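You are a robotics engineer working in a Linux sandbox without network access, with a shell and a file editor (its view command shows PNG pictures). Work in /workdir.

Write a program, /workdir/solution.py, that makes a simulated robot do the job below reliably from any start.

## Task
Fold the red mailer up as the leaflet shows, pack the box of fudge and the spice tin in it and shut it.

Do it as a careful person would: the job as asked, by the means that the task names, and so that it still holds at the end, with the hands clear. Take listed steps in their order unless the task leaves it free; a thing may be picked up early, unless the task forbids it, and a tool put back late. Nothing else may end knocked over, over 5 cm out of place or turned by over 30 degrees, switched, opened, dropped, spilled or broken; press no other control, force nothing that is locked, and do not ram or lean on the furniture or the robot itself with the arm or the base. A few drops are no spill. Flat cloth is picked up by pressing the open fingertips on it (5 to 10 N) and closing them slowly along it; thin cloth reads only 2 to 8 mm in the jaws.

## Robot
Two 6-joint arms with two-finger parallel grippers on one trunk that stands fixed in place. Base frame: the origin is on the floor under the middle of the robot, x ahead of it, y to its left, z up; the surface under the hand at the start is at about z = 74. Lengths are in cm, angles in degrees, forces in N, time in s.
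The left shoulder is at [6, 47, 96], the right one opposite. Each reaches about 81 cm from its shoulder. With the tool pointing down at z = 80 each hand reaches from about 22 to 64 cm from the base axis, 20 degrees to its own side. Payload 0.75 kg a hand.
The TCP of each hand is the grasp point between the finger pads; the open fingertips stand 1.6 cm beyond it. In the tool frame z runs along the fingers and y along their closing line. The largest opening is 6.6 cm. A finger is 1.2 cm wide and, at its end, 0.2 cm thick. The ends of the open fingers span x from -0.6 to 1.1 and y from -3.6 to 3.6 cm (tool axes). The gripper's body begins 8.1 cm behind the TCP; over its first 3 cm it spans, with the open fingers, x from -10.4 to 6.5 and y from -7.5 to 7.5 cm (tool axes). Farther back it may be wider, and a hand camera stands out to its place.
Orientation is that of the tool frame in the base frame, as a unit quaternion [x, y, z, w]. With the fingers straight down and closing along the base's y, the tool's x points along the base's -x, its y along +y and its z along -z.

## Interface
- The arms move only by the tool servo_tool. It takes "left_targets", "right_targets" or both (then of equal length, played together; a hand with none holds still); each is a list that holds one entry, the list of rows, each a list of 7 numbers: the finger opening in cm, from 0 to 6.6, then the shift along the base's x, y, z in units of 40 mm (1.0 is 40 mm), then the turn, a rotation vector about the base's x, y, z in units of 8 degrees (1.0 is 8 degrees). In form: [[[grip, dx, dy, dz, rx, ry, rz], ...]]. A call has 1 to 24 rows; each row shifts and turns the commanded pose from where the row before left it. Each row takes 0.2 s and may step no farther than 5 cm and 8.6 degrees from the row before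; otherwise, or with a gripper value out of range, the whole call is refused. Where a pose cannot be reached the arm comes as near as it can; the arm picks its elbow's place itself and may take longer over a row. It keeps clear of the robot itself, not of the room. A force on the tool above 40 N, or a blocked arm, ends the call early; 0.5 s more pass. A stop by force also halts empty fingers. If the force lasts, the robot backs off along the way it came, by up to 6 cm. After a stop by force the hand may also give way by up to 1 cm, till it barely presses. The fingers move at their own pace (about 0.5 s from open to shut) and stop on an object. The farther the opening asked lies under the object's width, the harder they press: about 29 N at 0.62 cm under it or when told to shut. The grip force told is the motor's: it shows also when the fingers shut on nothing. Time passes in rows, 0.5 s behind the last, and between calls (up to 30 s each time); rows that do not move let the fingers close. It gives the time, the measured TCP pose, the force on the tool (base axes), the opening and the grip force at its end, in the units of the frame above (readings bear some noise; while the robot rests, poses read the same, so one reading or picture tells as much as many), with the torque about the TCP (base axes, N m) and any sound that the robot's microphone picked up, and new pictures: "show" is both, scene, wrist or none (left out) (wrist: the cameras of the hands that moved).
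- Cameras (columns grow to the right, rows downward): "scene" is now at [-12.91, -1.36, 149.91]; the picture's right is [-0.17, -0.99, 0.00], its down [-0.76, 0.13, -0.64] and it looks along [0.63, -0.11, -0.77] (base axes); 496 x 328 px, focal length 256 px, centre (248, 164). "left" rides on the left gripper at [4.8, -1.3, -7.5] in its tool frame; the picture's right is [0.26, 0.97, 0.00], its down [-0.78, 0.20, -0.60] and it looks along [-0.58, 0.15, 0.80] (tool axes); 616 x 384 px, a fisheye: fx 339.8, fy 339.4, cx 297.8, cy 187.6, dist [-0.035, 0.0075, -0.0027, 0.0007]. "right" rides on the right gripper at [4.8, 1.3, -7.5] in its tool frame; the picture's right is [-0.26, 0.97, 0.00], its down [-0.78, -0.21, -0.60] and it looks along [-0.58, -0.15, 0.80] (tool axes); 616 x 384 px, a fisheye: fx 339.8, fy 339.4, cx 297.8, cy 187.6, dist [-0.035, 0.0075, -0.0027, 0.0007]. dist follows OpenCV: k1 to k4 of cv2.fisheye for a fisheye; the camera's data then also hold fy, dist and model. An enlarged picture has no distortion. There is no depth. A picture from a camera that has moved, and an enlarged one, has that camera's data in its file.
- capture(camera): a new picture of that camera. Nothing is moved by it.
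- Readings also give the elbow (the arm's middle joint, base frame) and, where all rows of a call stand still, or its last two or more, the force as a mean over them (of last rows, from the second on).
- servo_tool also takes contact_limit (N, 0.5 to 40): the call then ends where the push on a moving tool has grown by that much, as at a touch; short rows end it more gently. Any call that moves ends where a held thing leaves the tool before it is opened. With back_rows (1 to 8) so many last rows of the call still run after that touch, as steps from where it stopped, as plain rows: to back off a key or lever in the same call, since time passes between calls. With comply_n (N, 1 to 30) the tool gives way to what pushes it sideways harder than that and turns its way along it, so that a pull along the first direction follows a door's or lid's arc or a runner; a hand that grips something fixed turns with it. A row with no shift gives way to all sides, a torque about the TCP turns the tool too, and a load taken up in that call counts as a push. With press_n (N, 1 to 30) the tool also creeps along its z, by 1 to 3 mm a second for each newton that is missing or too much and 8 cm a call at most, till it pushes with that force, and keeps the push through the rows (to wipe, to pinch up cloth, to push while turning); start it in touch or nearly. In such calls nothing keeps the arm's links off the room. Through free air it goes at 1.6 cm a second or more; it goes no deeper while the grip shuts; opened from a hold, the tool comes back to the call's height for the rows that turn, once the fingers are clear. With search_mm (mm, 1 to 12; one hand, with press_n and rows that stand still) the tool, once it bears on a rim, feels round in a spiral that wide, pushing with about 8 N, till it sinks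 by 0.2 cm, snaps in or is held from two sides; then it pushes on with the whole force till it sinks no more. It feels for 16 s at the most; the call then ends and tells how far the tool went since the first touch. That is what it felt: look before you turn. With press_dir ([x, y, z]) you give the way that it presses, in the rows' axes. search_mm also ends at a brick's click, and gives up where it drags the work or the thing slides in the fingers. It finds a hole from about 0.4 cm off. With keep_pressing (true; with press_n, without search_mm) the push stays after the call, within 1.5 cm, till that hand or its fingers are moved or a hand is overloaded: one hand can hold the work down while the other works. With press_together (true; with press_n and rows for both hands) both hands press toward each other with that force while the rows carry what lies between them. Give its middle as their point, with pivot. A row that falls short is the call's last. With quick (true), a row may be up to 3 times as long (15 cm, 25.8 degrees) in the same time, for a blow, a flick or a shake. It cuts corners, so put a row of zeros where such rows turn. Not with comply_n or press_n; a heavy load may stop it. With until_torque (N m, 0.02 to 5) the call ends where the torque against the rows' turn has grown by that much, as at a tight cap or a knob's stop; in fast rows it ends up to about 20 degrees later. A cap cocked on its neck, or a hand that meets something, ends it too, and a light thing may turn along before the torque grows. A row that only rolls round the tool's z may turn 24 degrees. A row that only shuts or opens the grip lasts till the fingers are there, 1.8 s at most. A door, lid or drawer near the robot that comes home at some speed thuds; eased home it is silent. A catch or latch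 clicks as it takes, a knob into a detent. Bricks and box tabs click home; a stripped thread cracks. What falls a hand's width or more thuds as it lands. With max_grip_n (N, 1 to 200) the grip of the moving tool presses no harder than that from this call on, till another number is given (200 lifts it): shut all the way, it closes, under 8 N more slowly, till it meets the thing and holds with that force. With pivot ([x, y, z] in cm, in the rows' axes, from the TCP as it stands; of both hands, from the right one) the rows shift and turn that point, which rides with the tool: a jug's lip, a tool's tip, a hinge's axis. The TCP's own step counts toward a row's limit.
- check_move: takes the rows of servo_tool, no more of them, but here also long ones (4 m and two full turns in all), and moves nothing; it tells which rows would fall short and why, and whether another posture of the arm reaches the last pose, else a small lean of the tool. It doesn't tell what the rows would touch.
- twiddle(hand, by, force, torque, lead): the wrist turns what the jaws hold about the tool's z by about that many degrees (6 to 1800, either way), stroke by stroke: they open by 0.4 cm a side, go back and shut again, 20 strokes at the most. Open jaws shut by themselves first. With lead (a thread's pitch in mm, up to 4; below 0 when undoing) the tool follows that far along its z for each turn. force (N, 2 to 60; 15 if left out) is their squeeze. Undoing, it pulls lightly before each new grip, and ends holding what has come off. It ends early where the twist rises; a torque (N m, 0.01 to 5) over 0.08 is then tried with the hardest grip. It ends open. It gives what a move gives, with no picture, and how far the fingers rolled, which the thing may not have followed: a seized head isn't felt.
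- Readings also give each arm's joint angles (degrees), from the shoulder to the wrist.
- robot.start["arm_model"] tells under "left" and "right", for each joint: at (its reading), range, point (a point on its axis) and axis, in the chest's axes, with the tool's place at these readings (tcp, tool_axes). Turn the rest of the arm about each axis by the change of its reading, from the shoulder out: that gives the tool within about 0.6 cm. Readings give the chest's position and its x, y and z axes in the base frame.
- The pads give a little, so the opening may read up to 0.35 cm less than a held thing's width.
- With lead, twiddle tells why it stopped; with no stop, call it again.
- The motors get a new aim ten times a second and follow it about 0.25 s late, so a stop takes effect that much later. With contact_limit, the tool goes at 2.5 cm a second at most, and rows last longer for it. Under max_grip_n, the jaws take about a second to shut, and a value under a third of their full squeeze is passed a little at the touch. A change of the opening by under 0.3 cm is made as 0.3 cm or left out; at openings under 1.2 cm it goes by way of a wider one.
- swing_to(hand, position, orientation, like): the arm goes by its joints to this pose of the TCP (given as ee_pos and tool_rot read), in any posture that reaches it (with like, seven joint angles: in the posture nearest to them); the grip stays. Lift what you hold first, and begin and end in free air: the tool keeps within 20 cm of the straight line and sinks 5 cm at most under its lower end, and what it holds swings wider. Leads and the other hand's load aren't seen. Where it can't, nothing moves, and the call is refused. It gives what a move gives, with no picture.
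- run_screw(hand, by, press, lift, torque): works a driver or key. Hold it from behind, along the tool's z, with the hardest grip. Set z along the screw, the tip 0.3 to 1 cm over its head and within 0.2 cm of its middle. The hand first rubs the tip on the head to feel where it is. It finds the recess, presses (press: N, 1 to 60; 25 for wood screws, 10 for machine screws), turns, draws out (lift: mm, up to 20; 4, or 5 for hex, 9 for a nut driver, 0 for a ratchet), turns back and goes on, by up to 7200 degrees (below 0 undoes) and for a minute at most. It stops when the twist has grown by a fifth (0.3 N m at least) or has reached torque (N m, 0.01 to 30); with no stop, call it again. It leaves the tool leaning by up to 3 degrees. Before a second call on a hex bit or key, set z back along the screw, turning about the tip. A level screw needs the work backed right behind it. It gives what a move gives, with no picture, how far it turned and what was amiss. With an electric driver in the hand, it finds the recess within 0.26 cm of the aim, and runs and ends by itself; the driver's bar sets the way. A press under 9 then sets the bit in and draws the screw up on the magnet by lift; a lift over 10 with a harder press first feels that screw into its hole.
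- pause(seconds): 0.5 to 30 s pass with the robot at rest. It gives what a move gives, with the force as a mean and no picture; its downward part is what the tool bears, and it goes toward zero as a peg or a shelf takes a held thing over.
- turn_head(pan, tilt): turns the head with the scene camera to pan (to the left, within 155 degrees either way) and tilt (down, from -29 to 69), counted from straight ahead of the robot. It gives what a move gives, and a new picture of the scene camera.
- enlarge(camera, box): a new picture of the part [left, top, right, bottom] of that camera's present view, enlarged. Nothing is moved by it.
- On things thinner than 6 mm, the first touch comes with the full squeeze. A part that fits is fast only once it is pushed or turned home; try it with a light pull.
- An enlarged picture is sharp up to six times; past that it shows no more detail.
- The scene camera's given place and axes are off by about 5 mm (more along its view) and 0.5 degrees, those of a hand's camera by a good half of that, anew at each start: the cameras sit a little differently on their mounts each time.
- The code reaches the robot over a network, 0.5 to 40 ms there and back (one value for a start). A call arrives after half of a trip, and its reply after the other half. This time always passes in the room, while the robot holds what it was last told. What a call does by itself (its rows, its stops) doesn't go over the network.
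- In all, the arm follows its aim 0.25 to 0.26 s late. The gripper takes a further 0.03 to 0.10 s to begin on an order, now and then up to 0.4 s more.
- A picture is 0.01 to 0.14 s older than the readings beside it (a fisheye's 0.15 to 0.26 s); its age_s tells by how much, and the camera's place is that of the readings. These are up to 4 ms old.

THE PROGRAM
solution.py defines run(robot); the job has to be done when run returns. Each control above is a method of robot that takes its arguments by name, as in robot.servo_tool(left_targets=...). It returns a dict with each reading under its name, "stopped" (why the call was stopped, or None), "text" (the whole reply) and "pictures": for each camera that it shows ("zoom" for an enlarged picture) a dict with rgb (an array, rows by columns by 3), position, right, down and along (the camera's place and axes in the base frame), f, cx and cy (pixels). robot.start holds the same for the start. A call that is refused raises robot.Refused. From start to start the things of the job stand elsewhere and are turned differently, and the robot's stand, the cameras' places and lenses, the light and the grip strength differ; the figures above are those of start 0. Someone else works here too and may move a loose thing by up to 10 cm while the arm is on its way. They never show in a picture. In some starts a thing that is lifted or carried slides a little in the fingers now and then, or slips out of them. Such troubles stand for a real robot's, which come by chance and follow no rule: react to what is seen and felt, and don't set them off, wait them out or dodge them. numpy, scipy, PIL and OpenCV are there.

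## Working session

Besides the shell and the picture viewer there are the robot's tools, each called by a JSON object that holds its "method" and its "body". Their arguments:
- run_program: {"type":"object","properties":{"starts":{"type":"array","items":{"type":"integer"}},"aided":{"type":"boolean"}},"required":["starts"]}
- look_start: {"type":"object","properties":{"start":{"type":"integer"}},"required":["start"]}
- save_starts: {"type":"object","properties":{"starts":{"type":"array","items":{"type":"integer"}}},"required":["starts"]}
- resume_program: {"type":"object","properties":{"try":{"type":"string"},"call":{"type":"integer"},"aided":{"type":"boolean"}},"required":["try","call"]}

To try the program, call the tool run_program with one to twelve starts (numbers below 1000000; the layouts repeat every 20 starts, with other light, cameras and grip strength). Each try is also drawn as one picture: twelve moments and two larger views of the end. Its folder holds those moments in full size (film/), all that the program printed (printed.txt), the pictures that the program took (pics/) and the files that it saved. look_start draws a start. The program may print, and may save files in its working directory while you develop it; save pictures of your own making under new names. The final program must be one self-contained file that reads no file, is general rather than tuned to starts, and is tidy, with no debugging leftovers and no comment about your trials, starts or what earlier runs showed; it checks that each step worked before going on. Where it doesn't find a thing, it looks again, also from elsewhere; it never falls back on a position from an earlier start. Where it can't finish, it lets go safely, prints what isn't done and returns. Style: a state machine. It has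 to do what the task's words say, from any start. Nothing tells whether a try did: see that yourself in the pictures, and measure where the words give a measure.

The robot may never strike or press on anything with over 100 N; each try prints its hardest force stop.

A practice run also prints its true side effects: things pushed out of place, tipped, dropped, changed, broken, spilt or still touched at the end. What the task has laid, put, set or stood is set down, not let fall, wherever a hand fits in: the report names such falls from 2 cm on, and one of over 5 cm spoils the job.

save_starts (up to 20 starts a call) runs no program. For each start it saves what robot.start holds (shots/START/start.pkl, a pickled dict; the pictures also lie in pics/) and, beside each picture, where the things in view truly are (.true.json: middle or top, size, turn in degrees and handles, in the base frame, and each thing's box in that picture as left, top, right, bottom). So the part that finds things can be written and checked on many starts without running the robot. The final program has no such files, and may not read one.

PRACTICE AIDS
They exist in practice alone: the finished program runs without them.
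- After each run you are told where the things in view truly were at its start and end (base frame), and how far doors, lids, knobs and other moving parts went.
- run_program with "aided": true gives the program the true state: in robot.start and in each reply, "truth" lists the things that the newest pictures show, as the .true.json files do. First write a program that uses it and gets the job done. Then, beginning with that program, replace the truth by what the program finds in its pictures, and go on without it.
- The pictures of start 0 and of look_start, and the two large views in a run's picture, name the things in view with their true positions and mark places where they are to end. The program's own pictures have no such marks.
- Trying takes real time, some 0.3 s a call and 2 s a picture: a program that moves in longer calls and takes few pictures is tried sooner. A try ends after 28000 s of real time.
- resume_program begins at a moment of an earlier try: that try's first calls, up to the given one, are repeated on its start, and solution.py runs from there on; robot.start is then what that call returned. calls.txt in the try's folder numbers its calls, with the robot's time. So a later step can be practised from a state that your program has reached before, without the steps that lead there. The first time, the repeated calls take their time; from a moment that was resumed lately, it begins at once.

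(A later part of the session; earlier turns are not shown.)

```bash
cd /workdir && cat src/a_core.py src/b_arms.py src/c_model.py
```

```text
import re
from collections import namedtuple
from functools import lru_cache

import cv2
import numpy as np
from scipy.spatial.transform import Rotation

# --------------------------------------------------------------------------
# Geometry (cm and degrees throughout)
# --------------------------------------------------------------------------
TABLE = 74.0
UP = np.array([0.0, 0.0, 1.0])
HANDS = ("left", "right")


class Trouble(Exception):
    """A step did not go as planned."""


def unit(v):
    v = np.asarray(v, float)
    return v / np.linalg.norm(v)


def sind(a):
    return np.sin(np.radians(a))


def cosd(a):
    return np.cos(np.radians(a))


def wrap(a, period=360.0):
    return (a + period / 2) % period - period / 2


def rot_x(a):
    c, s = cosd(a), sind(a)
    return np.array([[1, 0, 0], [0, c, -s], [0, s, c]])


def rot_y(a):
    c, s = cosd(a), sind(a)
    return np.array([[c, 0, s], [0, 1, 0], [-s, 0, c]])


def rot_z(a):
    c, s = cosd(a), sind(a)
    return np.array([[c, -s, 0], [s, c, 0], [0, 0, 1]])


def from_rotvec(w):
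    return cv2.Rodrigues(np.radians(np.asarray(w, float)))[0]


def to_rotvec(R):
    return np.degrees(Rotation.from_matrix(R).as_rotvec())


def robust_fit(misfit, x, doubt, widths):
    """Gauss-Newton steps on misfit(x), with x near zero by `doubt` and misfits beyond `widths` counting less.

    Returns x, its weight matrix and the misfits.
    """
    doubt = np.asarray(doubt, float)
    for width in widths:
        r = misfit(x)
        J = np.column_stack([(misfit(x + 1e-3 * d) - r) / 1e-3 for d in np.diag(doubt)])
        step = np.zeros(len(x))
        for _ in range(6):
            weight = 1 / (1 + ((r + J @ step) / width) ** 2)
            H = J.T @ (weight[:, None] * J) + np.eye(len(x))
            step = -np.linalg.solve(H, J.T @ (weight * r) + x / doubt)
        x = x + step * doubt
    return x, H / np.outer(doubt, doubt), misfit(x)


def tool_frame(z, y):
    """Tool axes with the fingers along z and closing as nearly along y as can be."""
    z = unit(z)
    y = unit(np.asarray(y, float) - z * (z @ y))
    return np.column_stack([np.cross(y, z), y, z])


def steps_between(a, b, step, turn):
    need = max(np.linalg.norm(b[0] - a[0]) / step, np.linalg.norm(to_rotvec(b[1] @ a[1].T)) / turn)
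    return max(1, int(np.ceil(need - 1e-6)))


def through(poses, step=1.0, turn=6.0):
    """Poses (p, R, opening) on straight lines through some poses, the first left out."""
    way = []
    for a, b in zip(poses, poses[1:]):
        n, w = steps_between(a, b, step, turn), to_rotvec(b[1] @ a[1].T)
        way += [(a[0] + (b[0] - a[0]) * f, from_rotvec(w * f) @ a[1], a[2] + (b[2] - a[2]) * f) for f in np.arange(1, n + 1) / n]
    return way


def moved(pose, shift, opening=None):
    return pose[0] + shift, pose[1], pose[2] if opening is None else opening


# --------------------------------------------------------------------------
# Arm kinematics
# --------------------------------------------------------------------------
MIRROR = {"left": -1.0, "right": 1.0}
SHOULDER = {"left": np.array([6.0, 47.0, 96.0]), "right": np.array([6.0, -47.0, 96.0])}
UPPER_ARM = np.array([6.0, 0.0, 30.0])
FOREARM = 30.0
WRIST_TO_TCP = 20.0
FLANGE = np.array([[0.0, 0, 1], [0, 1, 0], [-1, 0, 0]])
JOINT_RANGE = np.array([[-170, 170], [-100, 66], [16, 172], [-168, 168], [9, 121], [-168, 168]], float)


def arm_chain(hand, q):
    """TCP, tool axes, joint axes and a point on each joint axis."""
    s = MIRROR[hand]
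    waist = rot_z(s * q[0])
    upper = waist @ rot_y(q[1])
    fore = upper @ rot_y(q[2] - 90)
    rolled = fore @ rot_x(s * q[3])
    bent = rolled @ rot_y(q[4])
    elbow = SHOULDER[hand] + upper @ UPPER_ARM
    wrist = elbow + FOREARM * fore[:, 0]
    axes = np.array([s * UP, waist[:, 1], waist[:, 1], s * fore[:, 0], rolled[:, 1], s * bent[:, 0]])
    points = np.array([SHOULDER[hand], SHOULDER[hand], elbow, wrist, wrist, wrist])
    return wrist + WRIST_TO_TCP * bent[:, 0], bent @ rot_x(s * q[5]) @ FLANGE, axes, points


def forward(hand, q):
    return arm_chain(hand, q)[:2]


def inverse(hand, p, R):
    """Joint angles for a pose (elbow up, wrist bent forward), or None if it is too far."""
    s = MIRROR[hand]
    w = p - WRIST_TO_TCP * R[:, 2] - SHOULDER[hand]
    a, d = np.linalg.norm(UPPER_ARM), np.linalg.norm(w)
    if not 10.0 < d < a + FOREARM - 0.01:
        return None
    waist = np.degrees(np.arctan2(w[1], w[0]))
    rise = np.degrees(np.arcsin(w[2] / d))
    upper = rise + np.degrees(np.arccos((a * a + d * d - FOREARM**2) / (2 * a * d)))
    fore = rise - np.degrees(np.arccos((FOREARM**2 + d * d - a * a) / (2 * FOREARM * d)))
    shoulder = np.degrees(np.arctan2(UPPER_ARM[2], UPPER_ARM[0])) - upper
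    W = (rot_z(waist) @ rot_y(-fore)).T @ R @ FLANGE.T
    wrist = np.degrees([np.arctan2(W[1, 0], -W[2, 0]), np.arccos(np.clip(W[0, 0], -1, 1)), np.arctan2(W[0, 1], W[0, 2])])
    return np.array([s * waist, shoulder, 90 - fore - shoulder, s * wrist[0], wrist[1], s * wrist[2]])


def joint_margin(q):
    """Degrees left to the nearest end of the joints' working ranges."""
    return -99.0 if q is None else float(min((q - JOINT_RANGE[:, 0]).min(), (JOINT_RANGE[:, 1] - q).min()))


# --------------------------------------------------------------------------
# The shape of a hand, for keeping clear
# --------------------------------------------------------------------------
OPEN, SHUT = 6.6, 0.0
TIP = np.array([0.25, 0.0, 1.6])
PLATFORM_EDGE, PLATFORM_TOP = 17.0, 83.3


def hand_boxes(opening):
    """(low corner, high corner) of the boxes that make up a hand, in tool axes."""
    boxes = [((-2.3, -7.5, -10.2), (2.3, 7.5, -7.6)), ((-12.0, -2.4, -13.5), (-2.3, 2.4, -8.6)),
             ((2.3, -2.6, -10.0), (6.5, 2.6, -7.0)), ((-3.0, -3.0, -23.0), (3.0, 3.0, -10.2))]
    for low, high, half, thick in ((0.4, 1.6, 0.8, 0.45), (-1.4, 0.4, 1.3, 1.05), (-3.2, -1.4, 1.9, 1.7), (-7.6, -3.2, 2.6, 2.3)):
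        boxes.append(((0.25 - half, opening / 2, low), (0.25 + half, opening / 2 + thick, high)))
        boxes.append(((0.25 - half, -opening / 2 - thick, low), (0.25 + half, -opening / 2, high)))
    return np.array(boxes)


@lru_cache(maxsize=None)
def hand_points(opening):
    """Points along the edges of a hand's boxes."""
    points = []
    for low, high in hand_boxes(opening):
        grid = np.stack(np.meshgrid(*[np.linspace(a, b, 2 + int((b - a) / 2.2)) for a, b in zip(low, high)]), -1).reshape(-1, 3)
        points.append(grid[((grid == low) | (grid == high)).sum(1) >= 2])
    return np.concatenate(points)


def hand_cloud(pose):
    return pose[0] + hand_points(round(float(pose[2]), 1)) @ pose[1].T


def distance_to_hand(points, pose):
    """Distance of the nearest of some points from a hand at (p, R, opening); below 0 inside it."""
    boxes = hand_boxes(pose[2])
    local = ((points - pose[0]) @ pose[1])[:, None]
    gap = np.maximum(boxes[:, 0] - local, local - boxes[:, 1])
    return float((np.linalg.norm(np.maximum(gap, 0), axis=-1) + np.minimum(gap.max(-1), 0)).min())


def hands_gap(a, b):
    return min(distance_to_hand(hand_cloud(a), b), distance_to_hand(hand_cloud(b), a))


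def platform_gap(pose):
    cloud = hand_cloud(pose)
    return float(np.maximum(cloud[:, 0] - PLATFORM_EDGE, cloud[:, 2] - PLATFORM_TOP).min())


def hand_frame(lean, closing, camera):
    """Tool axes for a hand that leans by the level vector `lean` (degrees), its fisheye on the side `camera`."""
    angle = np.linalg.norm(lean)
    R = tool_frame(-UP * cosd(angle) - np.asarray(lean) / max(angle, 1e-9) * sind(angle), closing)
    return R if R[:, 0] @ camera > 0 else R @ rot_z(180)


def tips_at(point, R, opening=SHUT, finger=None):
    """The pose with the fingertips' middle at a point, or the pad's tip of the finger on the side `finger`."""
    tip = TIP if finger is None else TIP + [0, np.sign(R[:, 1] @ finger) * opening / 2, 0]
    return point - R @ tip, R, opening


# --------------------------------------------------------------------------
# Moving the soft arms precisely
# --------------------------------------------------------------------------
STICTION = np.array([0.15, 0.96, 0.40, 0.22, 0.27, 0.21])
CREEP = np.array([0.1, 0.04, 0.14, 0.25, 0.4, 0.5])
ROW_SHIFT, ROW_TURN = 4.9, 8.4
BODY_MARGIN = 1.0


def sag(hand, q):
    """How far gravity draws each joint from its aim."""
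    _, R, axes, points = arm_chain(hand, q)
    lever = np.cross(-UP, axes)
    upper, fore, tool = lever @ (points[2] - points[1]) / 30, lever @ (points[3] - points[2]) / 30, lever @ R[:, 2]
    return np.array([0, 0.67 * upper[1] + 0.98 * fore[1], 0.35 * fore[2], 0.43 * tool[3], 0.47 * tool[4], 0])


class Arm:
    """One arm: what it was told, where it is, and what its readings are off by."""

    def __init__(self, hand, reading):
        self.hand = hand
        self.zero, self.base, self.tool, self.mount = np.zeros(6), np.zeros(3), np.zeros(3), np.zeros(6)
        self.lag = np.zeros(6)
        self.sent = (np.array(reading[hand + "_ee_pos"]), Rotation.from_quat(reading[hand + "_tool_rot"]).as_matrix())
        self.time = reading["t"]
        self.read(reading)
        self.grip = min(OPEN, self.width)
        self.goal = self.q.copy()
        self.learn()

    def read(self, reading):
        self.read_pose = (np.array(reading[self.hand + "_ee_pos"]),
                          Rotation.from_quat(reading[self.hand + "_tool_rot"]).as_matrix())
        q = inverse(self.hand, *self.read_pose)
        self.q = np.delete(reading[self.hand + "_joint angles"], 2) if q is None else q
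        self.force = np.array(reading[self.hand + "_wrist_force"])
        self.width = reading[self.hand + "_grip_width"]

    def place(self, q):
        """Where the tool truly is when the joints read q."""
        p, R = forward(self.hand, q + self.zero)
        return p + self.base + R @ self.tool, R

    def joints(self, p, R):
        """What the joints read when the tool truly is at a pose, or None."""
        q = inverse(self.hand, p - self.base - R @ self.tool, R)
        return None if q is None else q - self.zero

    def camera(self, picture, q):
        """A picture of this hand's camera, with the camera's true place."""
        local, (p, R) = shifted(in_axes(picture, *forward(self.hand, q)), self.mount), self.place(q)
        return in_axes(local, -R.T @ p, R.T)

    @property
    def pose(self):
        return *self.place(self.q), self.grip

    @property
    def tips(self):
        p, R, _ = self.pose
        return p + R @ TIP

    @property
    def target(self):
        """Where the tool was last meant to go."""
        return *self.place(self.goal), self.grip

    def learn(self):
        """With the hand in free air: note the offset between commands and the motors' aim."""
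        p, R = forward(self.hand, self.q - self.lag - sag(self.hand, self.q))
        self.offset = (p - self.sent[0], self.sent[1].T @ R)

    def halt(self, grip):
        """After a stop, the motors aim at where the arm stands."""
        self.goal, self.grip = self.q.copy(), grip
        self.lag = np.clip(-sag(self.hand, self.q), -STICTION, STICTION)
        self.learn()

    def rest(self, until):
        """Standing joints creep toward their aim."""
        eased = self.lag * np.exp(-CREEP * max(0.0, until - self.time))
        self.goal = self.goal + eased - self.lag
        self.lag, self.time = eased, until

    def solve(self, p, R):
        q = self.joints(p, R)
        if joint_margin(q) < -2:
            raise Trouble(f"the {self.hand} hand cannot reach {np.round(p, 1)}")
        return q

    def can_reach(self, poses, margin=2.0):
        """Whether the joints and the robot's own body let the hand get to all these poses."""
        for p, R, opening in poses:
            q = self.joints(p, R)
            if joint_margin(q) < margin or platform_gap((*forward(self.hand, q), opening)) < BODY_MARGIN:
                return False
        return True

    def joint_way(self, pose, start=None, step=4.0, turn=7.0):
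        """Poses on the way there by the joints."""
        a, b = self.goal if start is None else self.solve(*start[:2]), self.solve(*pose[:2])
        probe = [self.place(a + (b - a) * k / 8) for k in range(9)]
        n = 8 * max(max(np.linalg.norm(y[0] - x[0]) / step, np.linalg.norm(to_rotvec(y[1] @ x[1].T)) / turn)
                    for x, y in zip(probe, probe[1:]))
        n = max(1, int(np.ceil(max(n, np.abs(b - a).max() / 12))))
        return [(*self.place(a + (b - a) * k / n), pose[2]) for k in range(1, n + 1)]

    def aims(self, poses):
        """Commanded poses that lead the joints by their friction; the first only takes up the slack."""
        joints = [self.solve(*pose[:2]) for pose in poses]
        out = []
        for k, q in enumerate(joints):
            step = q - self.goal
            self.lag = np.where(np.abs(step) > 0.02, -np.sign(step) * STICTION, self.lag)
            for aim in ([self.goal, q] if k == 0 else [q]):
                p, R = forward(self.hand, aim - self.lag - sag(self.hand, aim))
                out.append((p - self.offset[0], R @ self.offset[1].T))
            self.goal = q
        return out


class Rig:
    """Both arms and the cameras."""

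    def __init__(self, robot):
        self.robot = robot
        self.reply, self.time = robot.start, robot.start["t"]
        self.arms = {hand: Arm(hand, robot.start) for hand in HANDS}
        self.clicks = 0

    def __getitem__(self, hand):
        return self.arms[hand]

    def call(self, tool, **arguments):
        self.reply = getattr(self.robot, tool)(**arguments)
        self.clicks += sum(line.count("click") for line in self.reply["text"].split("\n") if line.startswith("heard"))
        if "left_ee_pos" in self.reply:
            self.time = self.reply["t"]
            for arm in self.arms.values():
                arm.read(self.reply)
        return self.reply

    def hindrance(self, ways):
        """Why the hands cannot follow some ways, or None."""
        for hand, way in ways.items():
            if min(joint_margin(self[hand].joints(*pose[:2])) for pose in way) < -2:
                return f"a way is out of the {hand} hand's reach"
        limit = min(0.2, hands_gap(self["left"].pose, self["right"].pose) - 0.2)
        for k in range(max(map(len, ways.values()))):
            if hands_gap(*[ways[hand][min(k, len(ways[hand]) - 1)] if hand in ways else self[hand].pose for hand in HANDS]) < limit:
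                return "the hands would meet"
        return None

    def follow(self, ways, free=False, settle=0, carrying=False, **options):
        """Lead the hands through lists of true poses (p, R, opening), one pose a row.

        free says that the hands end in free air. Returns why the motion was stopped, or None.
        """
        count = max(map(len, ways.values()))
        ways = {hand: list(way) + [way[-1]] * (count - len(way) + settle) for hand, way in ways.items()}
        if self.hindrance(ways):
            raise Trouble(self.hindrance(ways))
        aims, grips, rows, steps = {}, {}, {hand: [] for hand in ways}, []
        for hand, way in ways.items():
            self[hand].rest(self.time)
            aims[hand], grips[hand] = self[hand].aims(way), [self[hand].grip] + [pose[2] for pose in way]
        for k in range(count + settle + 1):
            parts = max(steps_between(self[h].sent, aims[h][k], ROW_SHIFT, ROW_TURN) for h in ways)
            steps += [k] * parts
            for hand in ways:
                arm, (p, R) = self[hand], aims[hand][k]
                row = [grips[hand][k], *((p - arm.sent[0]) / 4 / parts), *(to_rotvec(R @ arm.sent[1].T) / 8 / parts)]
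                rows[hand] += [[float(x) for x in row]] * parts
                arm.sent, arm.grip = (p, R), grips[hand][k]
        size, show = int(np.ceil(len(steps) / np.ceil(len(steps) / 24))), options.pop("show", None)
        for first in range(0, len(steps), size):
            batch = {hand + "_targets": [rows[hand][first:first + size]] for hand in ways}
            if show and first + size >= len(steps):
                batch["show"] = show
            reply = self.call("servo_tool", **batch, **options)
            stopped = reply["stopped"] or ("a move fell short" if "out of reach" in reply["text"] else None)
            if stopped:
                row = re.search(r"row (\d+)", stopped)
                done = steps[min(first + (int(row[1]) - 1 if row else 0), len(steps) - 1)]
                for hand in ways:
                    self[hand].halt(grips[hand][done])
                if "held thing" in stopped and not carrying:
                    done = min(max(1, done - 1), count + settle - 1)
                    return self.follow({hand: way[done:] for hand, way in ways.items()}, free, **options) if done else None
                if "contact_limit" not in options:
                    raise Trouble(stopped)
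                break
        for hand in ways:
            arm = self[hand]
            arm.time = self.time
            if free or options.get("press_n"):
                arm.goal = arm.q.copy()
                arm.learn()
        return self.reply["stopped"]

    def line(self, hand, *poses, step=1.0, turn=6.0, **options):
        """Straight lines from pose to pose."""
        return self.follow({hand: through([self[hand].target, *poses], step, turn)}, **options)

    def insist(self, hand, pose, lead):
        """Lead a loaded hand farther until it truly is at a pose; returns by how much its command then leads."""
        for _ in range(3):
            lag = pose[0] - self[hand].pose[0]
            if np.linalg.norm(lag) < 0.15 or np.linalg.norm(lead) > 1.2:
                break
            lead = lead + 0.8 * lag
            self.follow({hand: [moved(pose, lead)]}, settle=1)
        return lead

    def travel(self, goals, **options):
        """Through free air by the joints."""
        return self.follow({hand: self[hand].joint_way(pose) for hand, pose in goals.items()}, free=True, **options)

    def press(self, hand, force, direction=-UP, rows=6, **options):
        """Creep along a direction until the hand pushes with this force."""
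        arm = self[hand]
        self.call("servo_tool", **{hand + "_targets": [[[float(arm.grip)] + [0.0] * 6] * rows]},
                  press_n=force, press_dir=[float(x) for x in direction], **options)
        arm.goal, arm.time = arm.q.copy(), self.time
        arm.learn()
        return self.reply["stopped"]

    def nudge(self, hand, shift):
        """Move a hand's command by a small step, whatever holds the hand back."""
        arm = self[hand]
        rows = [[float(x) for x in (arm.grip, *(shift / 8), 0, 0, 0)]] * 2
        stopped = self.call("servo_tool", **{hand + "_targets": [rows]})["stopped"]
        arm.sent, arm.goal, arm.time = (arm.sent[0] + shift, arm.sent[1]), arm.q.copy(), self.time
        if stopped:
            arm.halt(arm.grip)
            raise Trouble(stopped)

# --------------------------------------------------------------------------
# The mailer: panels of the blank in its own axes (u across, v toward the lid)
# --------------------------------------------------------------------------
CARD = 0.28
SIDES = {"L": -1.0, "R": 1.0}


def build_panels():
    """name: (parent, point on the crease, crease axis, outline)."""

    def both(half):
        return half + [(-u, v) for u, v in half[::-1]]

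    panels = {
        "base": (None, None, None, both([(8.83, -5.4), (8.83, 5.4)])),
        "front": ("base", (0, -5.4), (-1, 0), both([(0.4, -10.85), (0.85, -11.2), (1.1, -11.9), (8.48, -11.9), (8.48, -5.4)])),
        "back": ("base", (0, 5.4), (1, 0), both([(8.48, 5.4), (8.48, 11.9)])),
        "lid": ("back", (0, 11.9), (1, 0), both([(7.75, 11.9), (7.75, 22.38)])),
        "flap": ("lid", (0, 22.38), (1, 0),
                 both([(7.25, 22.38), (7.25, 26.1), (7.05, 27.0), (6.6, 27.65), (5.95, 28.1), (5.1, 28.28)])),
    }
    ear = [(8.48, 5.75), (13.1, 5.75), (13.45, 6.1), (13.45, 10.1), (11.0, 11.55), (8.48, 11.65)]
    wing = [(7.75, 12.2), (8.6, 12.35), (9.7, 12.85), (11.0, 13.85), (12.2, 15.1), (13.3, 16.55), (13.3, 19.8), (7.75, 21.75)]
    for side, s in SIDES.items():
        for name, parent, outline in (
            ("back ear", "back", ear),
            ("front ear", "front", [(u, -v) for u, v in ear]),
            ("outer", "base", [(8.83, -5.52), (15.33, -5.52), (15.33, 5.52), (8.83, 5.52)]),
            ("top", "outer " + side, [(15.33, -5.12), (16.02, -5.12), (16.02, 5.12), (15.33, 5.12)]),
            ("inner", "top " + side, [(16.02, -5.12), (22.28, -4.85), (22.28, 4.85), (16.02, 5.12)]),
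            ("wing", "lid", wing),
        ):
            panels[f"{name} {side}"] = (parent, (s * outline[0][0], 0), (0, -s), [(s * u, v) for u, v in outline])
    return panels


PANELS = build_panels()


def outline_edges(outline):
    """(start, end, outward normal) of each edge of an outline."""
    outline = np.array(outline, float)
    turn = np.sign(cv2.contourArea(outline.astype("f4"), True))
    return [(a, b, turn * unit([b[1] - a[1], a[0] - b[0]])) for a, b in zip(outline, np.roll(outline, -1, 0))]


def edge_samples(step=0.45):
    """Panel number, place and outward normal of points along all panels' edges, the tabs left out."""
    rows = [(k, *(a + (b - a) * f), 0.0, *normal, 0.0)
            for k, panel in enumerate(PANELS.values()) for a, b, normal in outline_edges(panel[3])
            for count in [max(1, int(np.linalg.norm(b - a) / step))] for f in (np.arange(count) + 0.5) / count]
    rows = np.array([row for row in rows if not (abs(row[1]) > 22 and 1.5 < abs(row[2]) < 4.2)])
    return rows[:, 0].astype(int), rows[:, 1:4], rows[:, 4:]


def outline_grid(outline, step=0.8):
    """Points spread over a panel and along its edges."""
    outline = np.array(outline, "f4")
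    grid = np.stack(np.meshgrid(*[np.linspace(a, b, 2 + int((b - a) / step)) for a, b in zip(outline.min(0), outline.max(0))]), -1)
    inside = [p for p in grid.reshape(-1, 2).tolist() if cv2.pointPolygonTest(outline, p, True) > -0.01]
    return np.pad(np.concatenate([inside, outline]), ((0, 0), (0, 1)))


EDGE_PANEL, EDGE_POINT, EDGE_NORMAL = edge_samples()
PANEL_GRID = {name: outline_grid(panel[3]) for name, panel in PANELS.items()}
PANEL_BOUNDS = [np.array([(*normal, -normal @ a) for a, _, normal in outline_edges(cv2.convexHull(np.array(panel[3], "f4"))[:, 0])])
                for panel in PANELS.values()]


class Mailer:
    """Where the mailer lies and how far each crease is folded."""

    def __init__(self, x, y, yaw, angles=None):
        self.x, self.y, self.yaw = x, y, yaw
        self.angles = dict.fromkeys(PANELS, 0.0) | (angles or {})

    @property
    def axes(self):
        return rot_z(self.yaw)

    def at(self, u, v, height=0.0):
        return np.array([self.x, self.y, TABLE]) + self.axes @ [u, v, height]

    def changed(self, shift=(0.0, 0.0, 0.0), angles=None):
        return Mailer(self.x + shift[0], self.y + shift[1], self.yaw + shift[2], self.angles | (angles or {}))

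    def panel_poses(self):
        """For each panel, (R, t) that take its flat mid-plane points to the base frame."""
        poses = {}
        for name, (parent, point, axis, _) in PANELS.items():
            if parent is None:
                poses[name] = (self.axes, self.at(0, 0, CARD / 2))
            elif self.angles[name] == 0:
                poses[name] = poses[parent]
            else:
                R, t = poses[parent]
                fold, crease = from_rotvec(self.angles[name] * np.array([*axis, 0.0])), np.array([*point, 0.0])
                poses[name] = (R @ fold, t + R @ (crease - fold @ crease))
        return poses

    def corners(self):
        """The corners of each panel."""
        return [np.pad(PANELS[name][3], ((0, 0), (0, 1))) @ R.T + t for name, (R, t) in self.panel_poses().items()]

    def edges(self, eye, which=slice(None)):
        """Points, tangents and outward normals of the panels' edges, on the faces turned to an eye."""
        R, t = (np.array(part)[EDGE_PANEL[which]] for part in zip(*self.panel_poses().values()))
        points, normals = np.einsum("nij,nj->ni", R, EDGE_POINT[which]) + t, np.einsum("nij,nj->ni", R, EDGE_NORMAL[which])
        face = R[:, :, 2] * np.sign(((eye - points) * R[:, :, 2]).sum(1, keepdims=True))
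        return points + face * CARD / 2, np.cross(face, normals), normals

    def ray_hits(self, eye, points):
        """For each panel and ray from an eye through a point: where they meet (1 is at the point), or infinity."""
        hits = []
        for (R, t), bounds in zip(self.panel_poses().values(), PANEL_BOUNDS):
            origin, rays = (eye - t) @ R, (points - eye) @ R
            reach = (np.sign(origin[2]) * CARD / 2 - origin[2]) / (rays[:, 2] + 1e-12)
            inside = ((origin[:2] + reach[:, None] * rays[:, :2]) @ bounds[:, :2].T + bounds[:, 2]).max(1) <= 0
            hits.append(np.where(inside & (reach > 0), reach, np.inf))
        return np.array(hits)

    def silhouette(self, eye):
        """Which edge points have no other panel just beyond them, as seen from an eye."""
        points, tangents, normals = self.edges(eye)
        across = np.cross(points - eye, tangents)
        across /= np.linalg.norm(across, axis=1, keepdims=True)
        slant = (across * normals).sum(1, keepdims=True)
        free = np.isinf(self.ray_hits(eye, points + 0.4 * np.sign(slant) * across)).all(0)
        return np.flatnonzero(free & (np.abs(slant[:, 0]) > 0.15))

    def clearance(self, poses, panels=None):
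        """How near a hand comes, in any of some poses, to the panels that stand up."""
        points = [PANEL_GRID[name] @ R.T + t for name, (R, t) in self.panel_poses().items()
                  if R[2, 2] < 0.95 and (panels is None or name in panels)]
        return min(distance_to_hand(np.concatenate(points), pose) for pose in poses) - CARD / 2 if points else np.inf
```

```bash
cd /workdir && cat src/d_calib.py src/d_sight.py
```

```text
# --------------------------------------------------------------------------
# Cameras and calibration against the flat blank
# --------------------------------------------------------------------------
def project(camera, points):
    """Pixel places of points."""
    d = np.asarray(points) - camera["position"]
    x, y, z = d @ camera["right"], d @ camera["down"], d @ camera["along"]
    if camera.get("model") == "fisheye":
        r = np.hypot(x, y) + 1e-9
        angle = np.arctan2(r, z)
        scale = angle * np.polyval([*camera["dist"][::-1], 1.0], angle * angle) / r
        return np.stack([camera["cx"] + camera["f"] * x * scale, camera["cy"] + camera["fy"] * y * scale], -1) - 0.5
    z = np.maximum(z, 1e-3)
    return np.stack([camera["cx"] + camera["f"] * x / z, camera["cy"] + camera["f"] * y / z], -1) - 0.5


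def shifted(camera, x):
    """The camera moved by x[:3] and turned about its own place by the rotation vector x[3:]."""
    R = from_rotvec(x[3:])
    return {**camera, "position": np.asarray(camera["position"]) + x[:3],
            **{axis: R @ np.asarray(camera[axis]) for axis in ("right", "down", "along")}}


def in_axes(camera, p, R):
    """The camera as given in the axes R that stand at p."""
    return {**camera, "position": R.T @ (camera["position"] - p), **{axis: R.T @ camera[axis] for axis in ("right", "down", "along")}}


def sample(image, xy):
    return cv2.remap(image, xy[..., 0].astype("f4"), xy[..., 1].astype("f4"), cv2.INTER_LINEAR,
                     borderMode=cv2.BORDER_CONSTANT, borderValue=np.nan)


def is_red(rgb):
    return (rgb[..., 0] - rgb[..., 1] > 0.22 * (rgb[..., 0] + rgb[..., 1] + 20)) & (rgb[..., 2] > 0.55 * rgb[..., 1])


def is_green(rgb):
    return (rgb[..., 1] > 1.06 * rgb[..., 0]) & (rgb[..., 1] > 0.92 * rgb[..., 2]) & (rgb[..., 1] > 45)


def is_hand(rgb):
    return (np.ptp(rgb, axis=-1) < 0.3 * rgb.max(-1) + 6) & (rgb.max(-1) < 125) & ~is_green(rgb)


def is_backdrop(rgb):
    return (rgb[..., 0] - rgb[..., 1] < 0.08 * (rgb[..., 0] + rgb[..., 1] + 20)) & ~is_hand(rgb)


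def redness(rgb):
    return ((rgb[..., :1] - rgb[..., 1:2]) / (rgb[..., :1] + rgb[..., 1:2] + 20)) * 150


def smoothed(picture, gains=1.0):
    return {**picture, **{key: np.array(picture[key], float) for key in ("position", "right", "down", "along")},
            "image": cv2.GaussianBlur((picture["rgb"] * gains).astype("f4"), (0, 0), 0.7)}


def find_edges(camera, points, tangents, outward, reach, inside, outside, measure=None):
    """Search across some edges for a step from one kind of colour to another.

    Returns which of the points have one, where it lies in the picture, and the direction across it.
    """
    start = project(camera, points)
    along = project(camera, points + 0.02 * tangents) - start
    across = np.stack([along[:, 1], -along[:, 0]], 1) / (np.linalg.norm(along, axis=1, keepdims=True) + 1e-9)
    across *= np.sign(((project(camera, points + 0.02 * outward) - start) * across).sum(1, keepdims=True))
    steps = np.arange(-reach - 3, reach + 3.1, 0.5)
    colours = sample(camera["image"], start[:, None] + steps[None, :, None] * across[:, None])
    values = measure(colours) if measure else colours
    k = np.arange(len(steps) - 12)
    score = np.nan_to_num(np.linalg.norm(values[:, k + 8] - values[:, k + 4], axis=-1))
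    score *= inside(colours[:, k]) * outside(colours[:, k + 12]) * np.exp(-0.5 * (steps[k + 6] / (0.8 * reach)) ** 2)
    found = np.flatnonzero(score.max(1) > 6)
    best = score.argmax(1)[found]
    part = values[found[:, None], best[:, None] + np.arange(13)]
    rise = part[:, :1] - part[:, -1:]
    share = np.clip(((part - part[:, -1:]) * rise).sum(-1) / ((rise * rise).sum(-1) + 1e-9), 0, 1)
    return found, start[found] + (steps[best] + 0.5 * (np.nansum(share, 1) - 0.5))[:, None] * across[found], across[found]


def fit_to_edges(camera, rim, reaches, doubt, *colours):
    """The shift of a camera that lays a rim (points, tangents, outward) on its edges, and the fit's weight matrix."""
    x = np.zeros(6)
    for reach in reaches:
        found, edge, across = find_edges(shifted(camera, x), *rim, reach, *colours)
        if len(found) < 28:
            return None
        blur = max(0.5, reach / 10)
        x, weight, errors = robust_fit(lambda y: ((project(shifted(camera, y), rim[0][found]) - edge) * across).sum(1) / blur,
                                       x, doubt, (4, 2))
    return (x, weight) if np.median(np.abs(errors)) < 1.4 else None


def finger_rim():
    """The edges of the open fingers' ends, in tool axes."""
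    rim = []
    for s in (-1, 1):
        for start, way, outward, lengths in (
            ((-0.08, 3.3, 1.6), (1, 0, 0), (0, 0, 1), np.linspace(0.2, 0.85, 6)),
            ((-0.1, 3.3, 1.6), (-0.36, 0.1, -1), (-1, 0, 0), np.linspace(0.3, 4.5, 12)),
            ((0.86, 3.6, 1.6), (0.203, 0.43, -1), (1, 0, 0), np.linspace(0.4, 3.0, 8)),
        ):
            rim += [np.array([np.add(start, np.multiply(way, d)), way, outward]) * [1, s, 1] for d in lengths]
    return tuple(np.swapaxes(rim, 0, 1))


def find_mount(hand, views):
    """How a hand's camera sits on its mount, from the open fingers in its pictures."""
    fits = [fit_to_edges(in_axes(picture, *forward(hand, q)), finger_rim(), (24, 16, 10, 6, 4, 3),
                         [0.25] * 3 + [0.25] * 3, is_hand, lambda rgb: ~is_hand(rgb)) for q, picture in views]
    fits = [fit[0] for fit in fits if fit is not None]
    return np.median(fits, 0) if fits else np.zeros(6)


def fit_to_blank(camera, blank, reaches=(45, 40, 30, 20, 12, 8, 5, 4, 4), doubt=(3, 3, 3, 6, 6, 6)):
    rim = blank.edges(camera["position"], blank.silhouette(camera["position"]))
    return fit_to_edges(camera, rim, reaches, doubt, is_red, is_green, redness)


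def camera_change(camera, other):
    """The shift that takes one camera's place and axes to another's."""
    axes = [np.column_stack([c[axis] for axis in ("right", "down", "along")]) for c in (camera, other)]
    return np.r_[other["position"] - camera["position"], to_rotvec(axes[1] @ axes[0].T)]


def calibrate(rig, views, blank):
    """Find the arms' errors, the scene camera's error and the blank's place from (camera name, joints, picture) views.

    Returns the blank, the scene camera's shift and how many views of each camera agree with them.
    """
    fitted = []
    for name, q, picture in views:
        fit = fit_to_blank(picture, blank, *([(24, 16, 12, 8, 5, 4), [2.0] * 6] if name == "scene" else []))
        if fit is not None:
            spread = 2 * np.linalg.inv(fit[1]) + np.diag([0.03**2] * 3 + [0.1**2] * 3)
            fitted.append((name, q, picture, fit[0], np.linalg.cholesky(np.linalg.inv(spread)).T))
    mounts = {hand: find_mount(hand, [view[1:] for view in views if view[0] == hand]) for hand in HANDS}
    doubt = np.r_[np.tile([0.7, 0.7, 0.7, 2.5, 2.5, 3] + [0.3] * 3 + [0.15] * 3 + [0.15] * 3, 2), [0.5] * 6, 2.0, 2.0, 3.0]

    def misfit(x):
        for hand, own in zip(HANDS, (x[:15], x[15:30])):
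            rig[hand].zero, rig[hand].base, rig[hand].tool = own[:6], own[6:9], own[9:12]
            rig[hand].mount = mounts[hand] + np.r_[0, 0, 0, own[12:]]
        out, turn = [], rot_z(x[38])
        for name, q, picture, seen, weight in fitted:
            camera = shifted(picture, x[30:36]) if name == "scene" else rig[name].camera(picture, q)
            camera = in_axes(camera, blank.at(0, 0) + [x[36], x[37], 0] - turn @ blank.at(0, 0), turn)
            out.append(weight @ (camera_change(picture, camera) - seen))
        return np.concatenate(out)

    x, _, errors = robust_fit(misfit, np.zeros(39), doubt, (100, 10, 3))
    errors = np.abs(errors).reshape(-1, 6).max(1)
    good = {name: sum(f[0] == name and e < 6 for f, e in zip(fitted, errors)) for name in (*HANDS, "scene")}
    return blank.changed(x[36:]), x[30:36], good


def track(mailer, cameras, doubts, slack, loose):
    """Fit the mailer's silhouette to some pictures.

    doubts: how far each camera may be off; slack: how far the mailer may have moved (cm);
    loose: how far some creases may be off. Returns the mailer, each camera's shift and its count of fitting edge points.
    """
    names, first = list(loose), 3 + len(loose)
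    doubt = np.concatenate([[slack, slack, 5 * slack], list(loose.values()), *doubts])

    def state(y):
        return (mailer.changed(y[:3], {name: mailer.angles[name] + d for name, d in zip(names, y[3:])}),
                [shifted(camera, shift) for camera, shift in zip(cameras, y[first:].reshape(-1, 6))])

    def misfit(y):
        m, seen = state(y)
        return np.concatenate([((project(camera, m.edges(camera["position"], which)[0]) - edge) * across).sum(1) / blur
                               for camera, (which, edge, across) in zip(seen, matches)])

    x = np.zeros(len(doubt))
    for reach in [r for r in (2.4, 1.8, 1.3, 0.9, 0.6, 0.4, 0.25, 0.15, 0.15) if r <= max(0.6, 1.5 * slack)]:
        m, seen = state(x)
        matches, blur = [], max(1.0, 4 * reach)
        for camera in seen:
            which = m.silhouette(camera["position"])
            rim = m.edges(camera["position"], which)
            pixels = reach * camera["f"] / np.percentile(np.linalg.norm(rim[0] - camera["position"], axis=1), 25)
            found, edge, across = find_edges(camera, *rim, int(np.clip(pixels, 3, 45)), is_red, is_backdrop, redness)
            matches.append((which[found], edge, across))
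        x, _, errors = robust_fit(misfit, x, doubt, (1.5,))
    errors = np.split(np.abs(errors), np.cumsum([len(match[0]) for match in matches]))
    return state(x)[0], x[first:].reshape(-1, 6), [int((e < 1.5).sum()) for e in errors[:-1]]


def covered(mailer, camera):
    """Which pixels of a picture the mailer would fill."""
    mask, points = np.zeros(camera["image"].shape[:2], np.uint8), mailer.edges(camera["position"])[0]
    pixels = np.round(4 * np.clip(project(camera, points), -2000, 3000)).astype(np.int32)
    ahead = (points - camera["position"]) @ camera["along"] > 0.5
    for k in range(len(PANELS)):
        if (ahead & (EDGE_PANEL == k)).sum() > 2:
            cv2.fillPoly(mask, [pixels[ahead & (EDGE_PANEL == k)]], 1, shift=2)
    return mask


def best_match(options, cameras, cost=lambda m: 0):
    """The one of some mailers that best fills the red of some pictures."""
    votes = [is_red(camera["image"]) * 1.0 - is_backdrop(camera["image"]) for camera in cameras]
    return max(options, key=lambda m: sum(vote[covered(m, camera) > 0].sum() for vote, camera in zip(votes, cameras)) - cost(m))


def scan(mailer, cameras, name, span):
    """The mailer with one crease at its best angle within a span."""
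    angles = mailer.angles[name] + np.arange(-span, span + 1, 2.5)
    return best_match([mailer.changed(angles={name: angle}) for angle in angles[angles > -4]], cameras,
                      lambda m: 3 * abs(m.angles[name] - mailer.angles[name]))


def mismatch(mailer, camera):
    """The share of the mailer's expected picture in which the table is seen instead."""
    mask = covered(mailer, camera) > 0
    red, green = is_red(camera["image"])[mask].sum(), is_green(camera["image"])[mask].sum()
    return green / (red + green + 1)


# --------------------------------------------------------------------------
# Finding the blank, the free table and the things to pack
# --------------------------------------------------------------------------
CELL = 0.5
MAP_X, MAP_Y = np.arange(10, 90, CELL), np.arange(-55, 70, CELL)
TABLE_COLOUR = np.array([140.0, 168.0, 152.0])


def is_table(rgb):
    green = rgb[..., 1:2] / (rgb[..., ::2] + 1)
    return ((green > [1.11, 1.045]) & (green < [1.34, 1.35])).all(-1)


def is_cream(rgb):
    return (rgb[..., 0] > 0.93 * rgb[..., 1]) & (rgb[..., 0] < 1.35 * rgb[..., 1]) & (rgb[..., 1] > 100)


def is_blue(rgb):
    return (rgb[..., 2] > 1.22 * rgb[..., 1] + 6) & (rgb[..., 2] > 1.3 * rgb[..., 0])


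def shade(rgb):
    """Hue and brightness, on scales that do not depend on the exposure."""
    logs = 100 * np.log(rgb + 8)
    return logs - logs[..., 1:2] * [1.0, 0.6, 1.0]


def top_view(camera, height=0.0):
    """The picture laid out on a level plane over the table, one pixel a map cell; unseen cells are NaN."""
    points = np.stack(np.meshgrid(MAP_X, MAP_Y, [TABLE + height], indexing="ij"), -1)[:, :, 0]
    ahead = (points - camera["position"]) @ camera["along"] > 1.0
    return np.where(ahead[..., None], sample(camera["image"], project(camera, points)), np.nan)


def stamp(outlines, yaw, radius):
    """Some outlines, turned, as a square of map cells round their origin."""
    half = int(radius / CELL)
    fine = np.zeros((4 * (2 * half + 1),) * 2, np.uint8)
    for outline in outlines:
        cells = (np.array(outline) @ rot_z(yaw)[:2, :2].T / CELL + half + 0.5) * 4 - 0.5
        cv2.fillPoly(fine, [np.round(cells[:, ::-1] * 16).astype(np.int32)], 255, shift=4)
    return cv2.resize(fine, None, fx=0.25, fy=0.25, interpolation=cv2.INTER_AREA).astype("f4") / 255


def grown(cells, by):
    size = 2 * int(round(by / CELL)) + 1
    return cv2.dilate(cells, cv2.getStructuringElement(cv2.MORPH_ELLIPSE, (size, size)))


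def overlap(cells, shape):
    """For each place of a stamp on the map, the sum of the cells below it."""
    return cv2.filter2D(np.nan_to_num(cells).astype("f4"), -1, shape, borderType=cv2.BORDER_CONSTANT)


def best_place(yaws, scores):
    """(score, x, y, yaw) at the peak of the maps scores(yaw)."""
    peaks = [(cv2.minMaxLoc(scores(yaw)), yaw) for yaw in yaws]
    (_, score, _, (column, row)), yaw = max(peaks, key=lambda peak: peak[0][1])
    return score, MAP_X[row], MAP_Y[column], float(yaw)


def find_mailer(camera, mailer, turn):
    """Where on the table the mailer lies, turned by `turn` at most from how it was, or None."""
    view, eye = top_view(camera), camera["position"]
    red, other = is_red(view), is_backdrop(view)

    def scores(yaw):
        corners = Mailer(mailer.x, mailer.y, yaw, mailer.angles).corners()
        shadows = [eye + (points - eye) * (TABLE - eye[2]) / (points[:, 2:] - eye[2]) - mailer.at(0, 0) for points in corners]
        shape = stamp([shadow[:, :2] for shadow in shadows], 0, 36)
        return (overlap(red, 2 * shape - grown(shape, 2.5)) - overlap(other, shape)) / shape.sum()

    yaw = best_place(mailer.yaw + np.arange(-turn, turn + 1, 6), scores)[3]
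    score, x, y, yaw = best_place(np.arange(yaw - 4, yaw + 5), scores)
    return Mailer(x, y, wrap(yaw + 90) - 90, mailer.angles) if score > 0.3 else None


def table_gains(picture, blank):
    """Factors that give the table round the blank its usual colour, or None."""
    points, _, normals = blank.edges(picture["position"], blank.silhouette(picture["position"]))
    colours = sample(picture["image"], project(picture, np.array([points + gap * normals for gap in (1.5, 3, 5)]))).reshape(-1, 3)
    colours = colours[(colours[:, 1] > colours[:, 0]) & (colours[:, 1] > 70) & (colours[:, 1] < 250)]
    return TABLE_COLOUR / np.median(colours, 0) if len(colours) > 40 else None


Goods = namedtuple("Goods", "name outline width height squeeze colour")
FUDGE = Goods("box of fudge", ((4.9, 2.6), (-4.9, 2.6), (-4.9, -2.6), (4.9, -2.6)), 5.2, 1.9, 7.0, is_cream)
TIN = Goods("spice tin", tuple((2.8 * cosd(a), 2.8 * sind(a)) for a in range(0, 360, 10)), 5.6, 1.9, 12.0, is_blue)


class Item:
    """One of the goods, with its middle at p and its axes R; the fingers close along its y."""

    def __init__(self, goods, p, R):
        self.goods, self.p, self.R = goods, np.asarray(p, float), R

    @classmethod
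    def lying(cls, goods, x, y, yaw):
        return cls(goods, [x, y, TABLE + goods.height / 2], rot_z(yaw))

    @property
    def yaw(self):
        return np.degrees(np.arctan2(self.R[1, 0], self.R[0, 0]))

    @property
    def corners(self):
        return self.p + np.pad(self.goods.outline, ((0, 0), (0, 1))) @ self.R.T

    def changed(self, x):
        """Shifted by x[:3] and turned by x[3:], both in its own axes."""
        return Item(self.goods, self.p + self.R @ x[:3], self.R @ from_rotvec(x[3:]))

    def silhouette(self, eye):
        """Points, tangents and outward directions along the outline that an eye above sees, in the item's axes."""
        eye, rim = (eye - self.p) @ self.R, []
        for a, b, normal in outline_edges(self.goods.outline):
            facing = normal @ (eye[:2] - a) > 0
            count = max(1, int(np.linalg.norm(b - a) / 0.3))
            rim += [((*(a + (b - a) * f), self.goods.height * (0.5 - facing)), (*(b - a), 0), (*normal, -1.0 * facing))
                    for f in (np.arange(count) + 0.5) / count]
        return np.swapaxes(np.array(rim), 0, 1)


def find_item(camera, goods, near=None):
    """Where one of the goods lies on the table, or None; near is (x, y, radius) to search in."""
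    view = top_view(camera, 0.7 * goods.height)
    like, table = goods.colour(view), is_green(view) | is_red(view)
    x, y, radius = near or (35, 0, 55)
    region = np.hypot(MAP_X[:, None] - x, MAP_Y - y) < radius

    def scores(yaw):
        shape = stamp([goods.outline], yaw, 9)
        ring = grown(shape, 2.5) - grown(shape, 1.0)
        fill = overlap(like, shape) / shape.sum()
        if goods is TIN:
            fill = np.minimum(fill + overlap(view.min(-1) > 130, stamp([np.array(goods.outline) * 0.7], 0, 9)) / shape.sum(), 4 * fill)
        around = (0.3 * overlap(table, ring) - overlap(like, ring)) / ring.sum()
        return ((fill - overlap(table, shape) / shape.sum() + around) * region).astype("f4")

    score, *place = best_place(range(0, 180, 8) if goods is FUDGE else [0], scores)
    return Item.lying(goods, *place) if score > 0.55 else None


def fit_item(camera, item, doubt):
    """The item moved so that its outline lies on the edges in a picture, or None."""
    x, like = np.zeros(6), item.goods.colour
    pixels = camera["f"] / np.linalg.norm(item.p - camera["position"])
    size = 2 * int(0.17 * pixels) + 1
    camera = {**camera, "image": cv2.morphologyEx(camera["image"], cv2.MORPH_CLOSE, cv2.getStructuringElement(cv2.MORPH_ELLIPSE, (size, size)))}

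    def beyond(rgb):
        return (~like(rgb) | (rgb[..., 1] < 120) & (rgb[..., 1] > rgb[..., 0])) & ~(is_hand(rgb) & (rgb[..., 2] > 0.92 * rgb[..., 1])) & ~is_blue(rgb)

    def misfit(y):
        seen = item.changed(y)
        return ((project(camera, seen.p + points[found] @ seen.R.T) - edge) * across).sum(1) / max(0.7, 0.15 * reach * pixels)

    for reach in [r for r in (1.6, 1.1, 0.7, 0.4, 0.25, 0.25) if r <= 1.6 * max(doubt[:3])]:
        seen = item.changed(x)
        points, tangents, outward = seen.silhouette(camera["position"])
        found, edge, across = find_edges(camera, seen.p + points @ seen.R.T, tangents @ seen.R.T, outward @ seen.R.T, int(np.clip(reach * pixels, 3, 60)),
                                         like, beyond, shade)
        if len(found) < 0.25 * len(points):
            return None
        x, _, errors = robust_fit(misfit, x, np.maximum(doubt, 1e-3), (1.5,))
    return item.changed(x) if np.median(np.abs(errors)) < 1.6 else None


def footprint(outlines):
    """The map cells below some outlines."""
    cells = np.zeros((len(MAP_X), len(MAP_Y)), np.uint8)
    for outline in outlines:
        cv2.fillPoly(cells, [np.round((np.asarray(outline)[:, 1::-1] - [MAP_Y[0], MAP_X[0]]) / CELL).astype(np.int32)], 1)
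    return cells


class Distances:
    """How far places lie outside some map cells; below 0 inside them."""

    def __init__(self, cells):
        outside, inside = (cv2.distanceTransform(np.pad(part.astype(np.uint8), 1, constant_values=edge), cv2.DIST_L2, 5)[1:-1, 1:-1]
                           for part, edge in ((cells == 0, 1), (cells > 0, 0)))
        self.values = CELL * np.minimum(outside - inside, 200)

    def __call__(self, points):
        cells = np.round((np.asarray(points)[..., :2] - [MAP_X[0], MAP_Y[0]]) / CELL).astype(int)
        return self.values[tuple(np.moveaxis(np.clip(cells, 0, np.array(self.values.shape) - 1), -1, 0))]


class Room:
    """The table top, and the things on it that must be left alone."""

    def __init__(self, camera, blank, items):
        view, below = top_view(camera), footprint(blank.corners())
        own = (grown(below, 1.0) | grown(footprint([item.corners for item in items]), 2.5)) > 0
        table = cv2.morphologyEx((is_table(view) | own).astype(np.uint8), cv2.MORPH_OPEN, np.ones((5, 5), np.uint8))
        labels = cv2.connectedComponents(table, connectivity=4)[1]
        table = (labels == np.bincount(labels[below > 0]).argmax()) & is_table(view) | (below > 0) & is_red(view)
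        self.past_edge = Distances(cv2.fillConvexPoly(np.zeros_like(below), cv2.convexHull(cv2.findNonZero(table.astype(np.uint8))), 1))
        other = ~(is_green(view) & (view[..., 1] > 1.1 * view[..., 0]) | own)
        things = other & ((self.past_edge.values < -1.0) | (view[..., 1] > 140) & (MAP_X[:, None] > 50))
        self.to_things = Distances(grown(cv2.morphologyEx(things.astype(np.uint8), cv2.MORPH_OPEN, np.ones((7, 7), np.uint8)), 1.0) & other)

    def gap(self, points):
        """How far some points keep from the things on the table."""
        return float((self.to_things(points) + 0.15 * np.clip(points[:, 2] - TABLE, 0, 15)).min()) - CELL / 2
```

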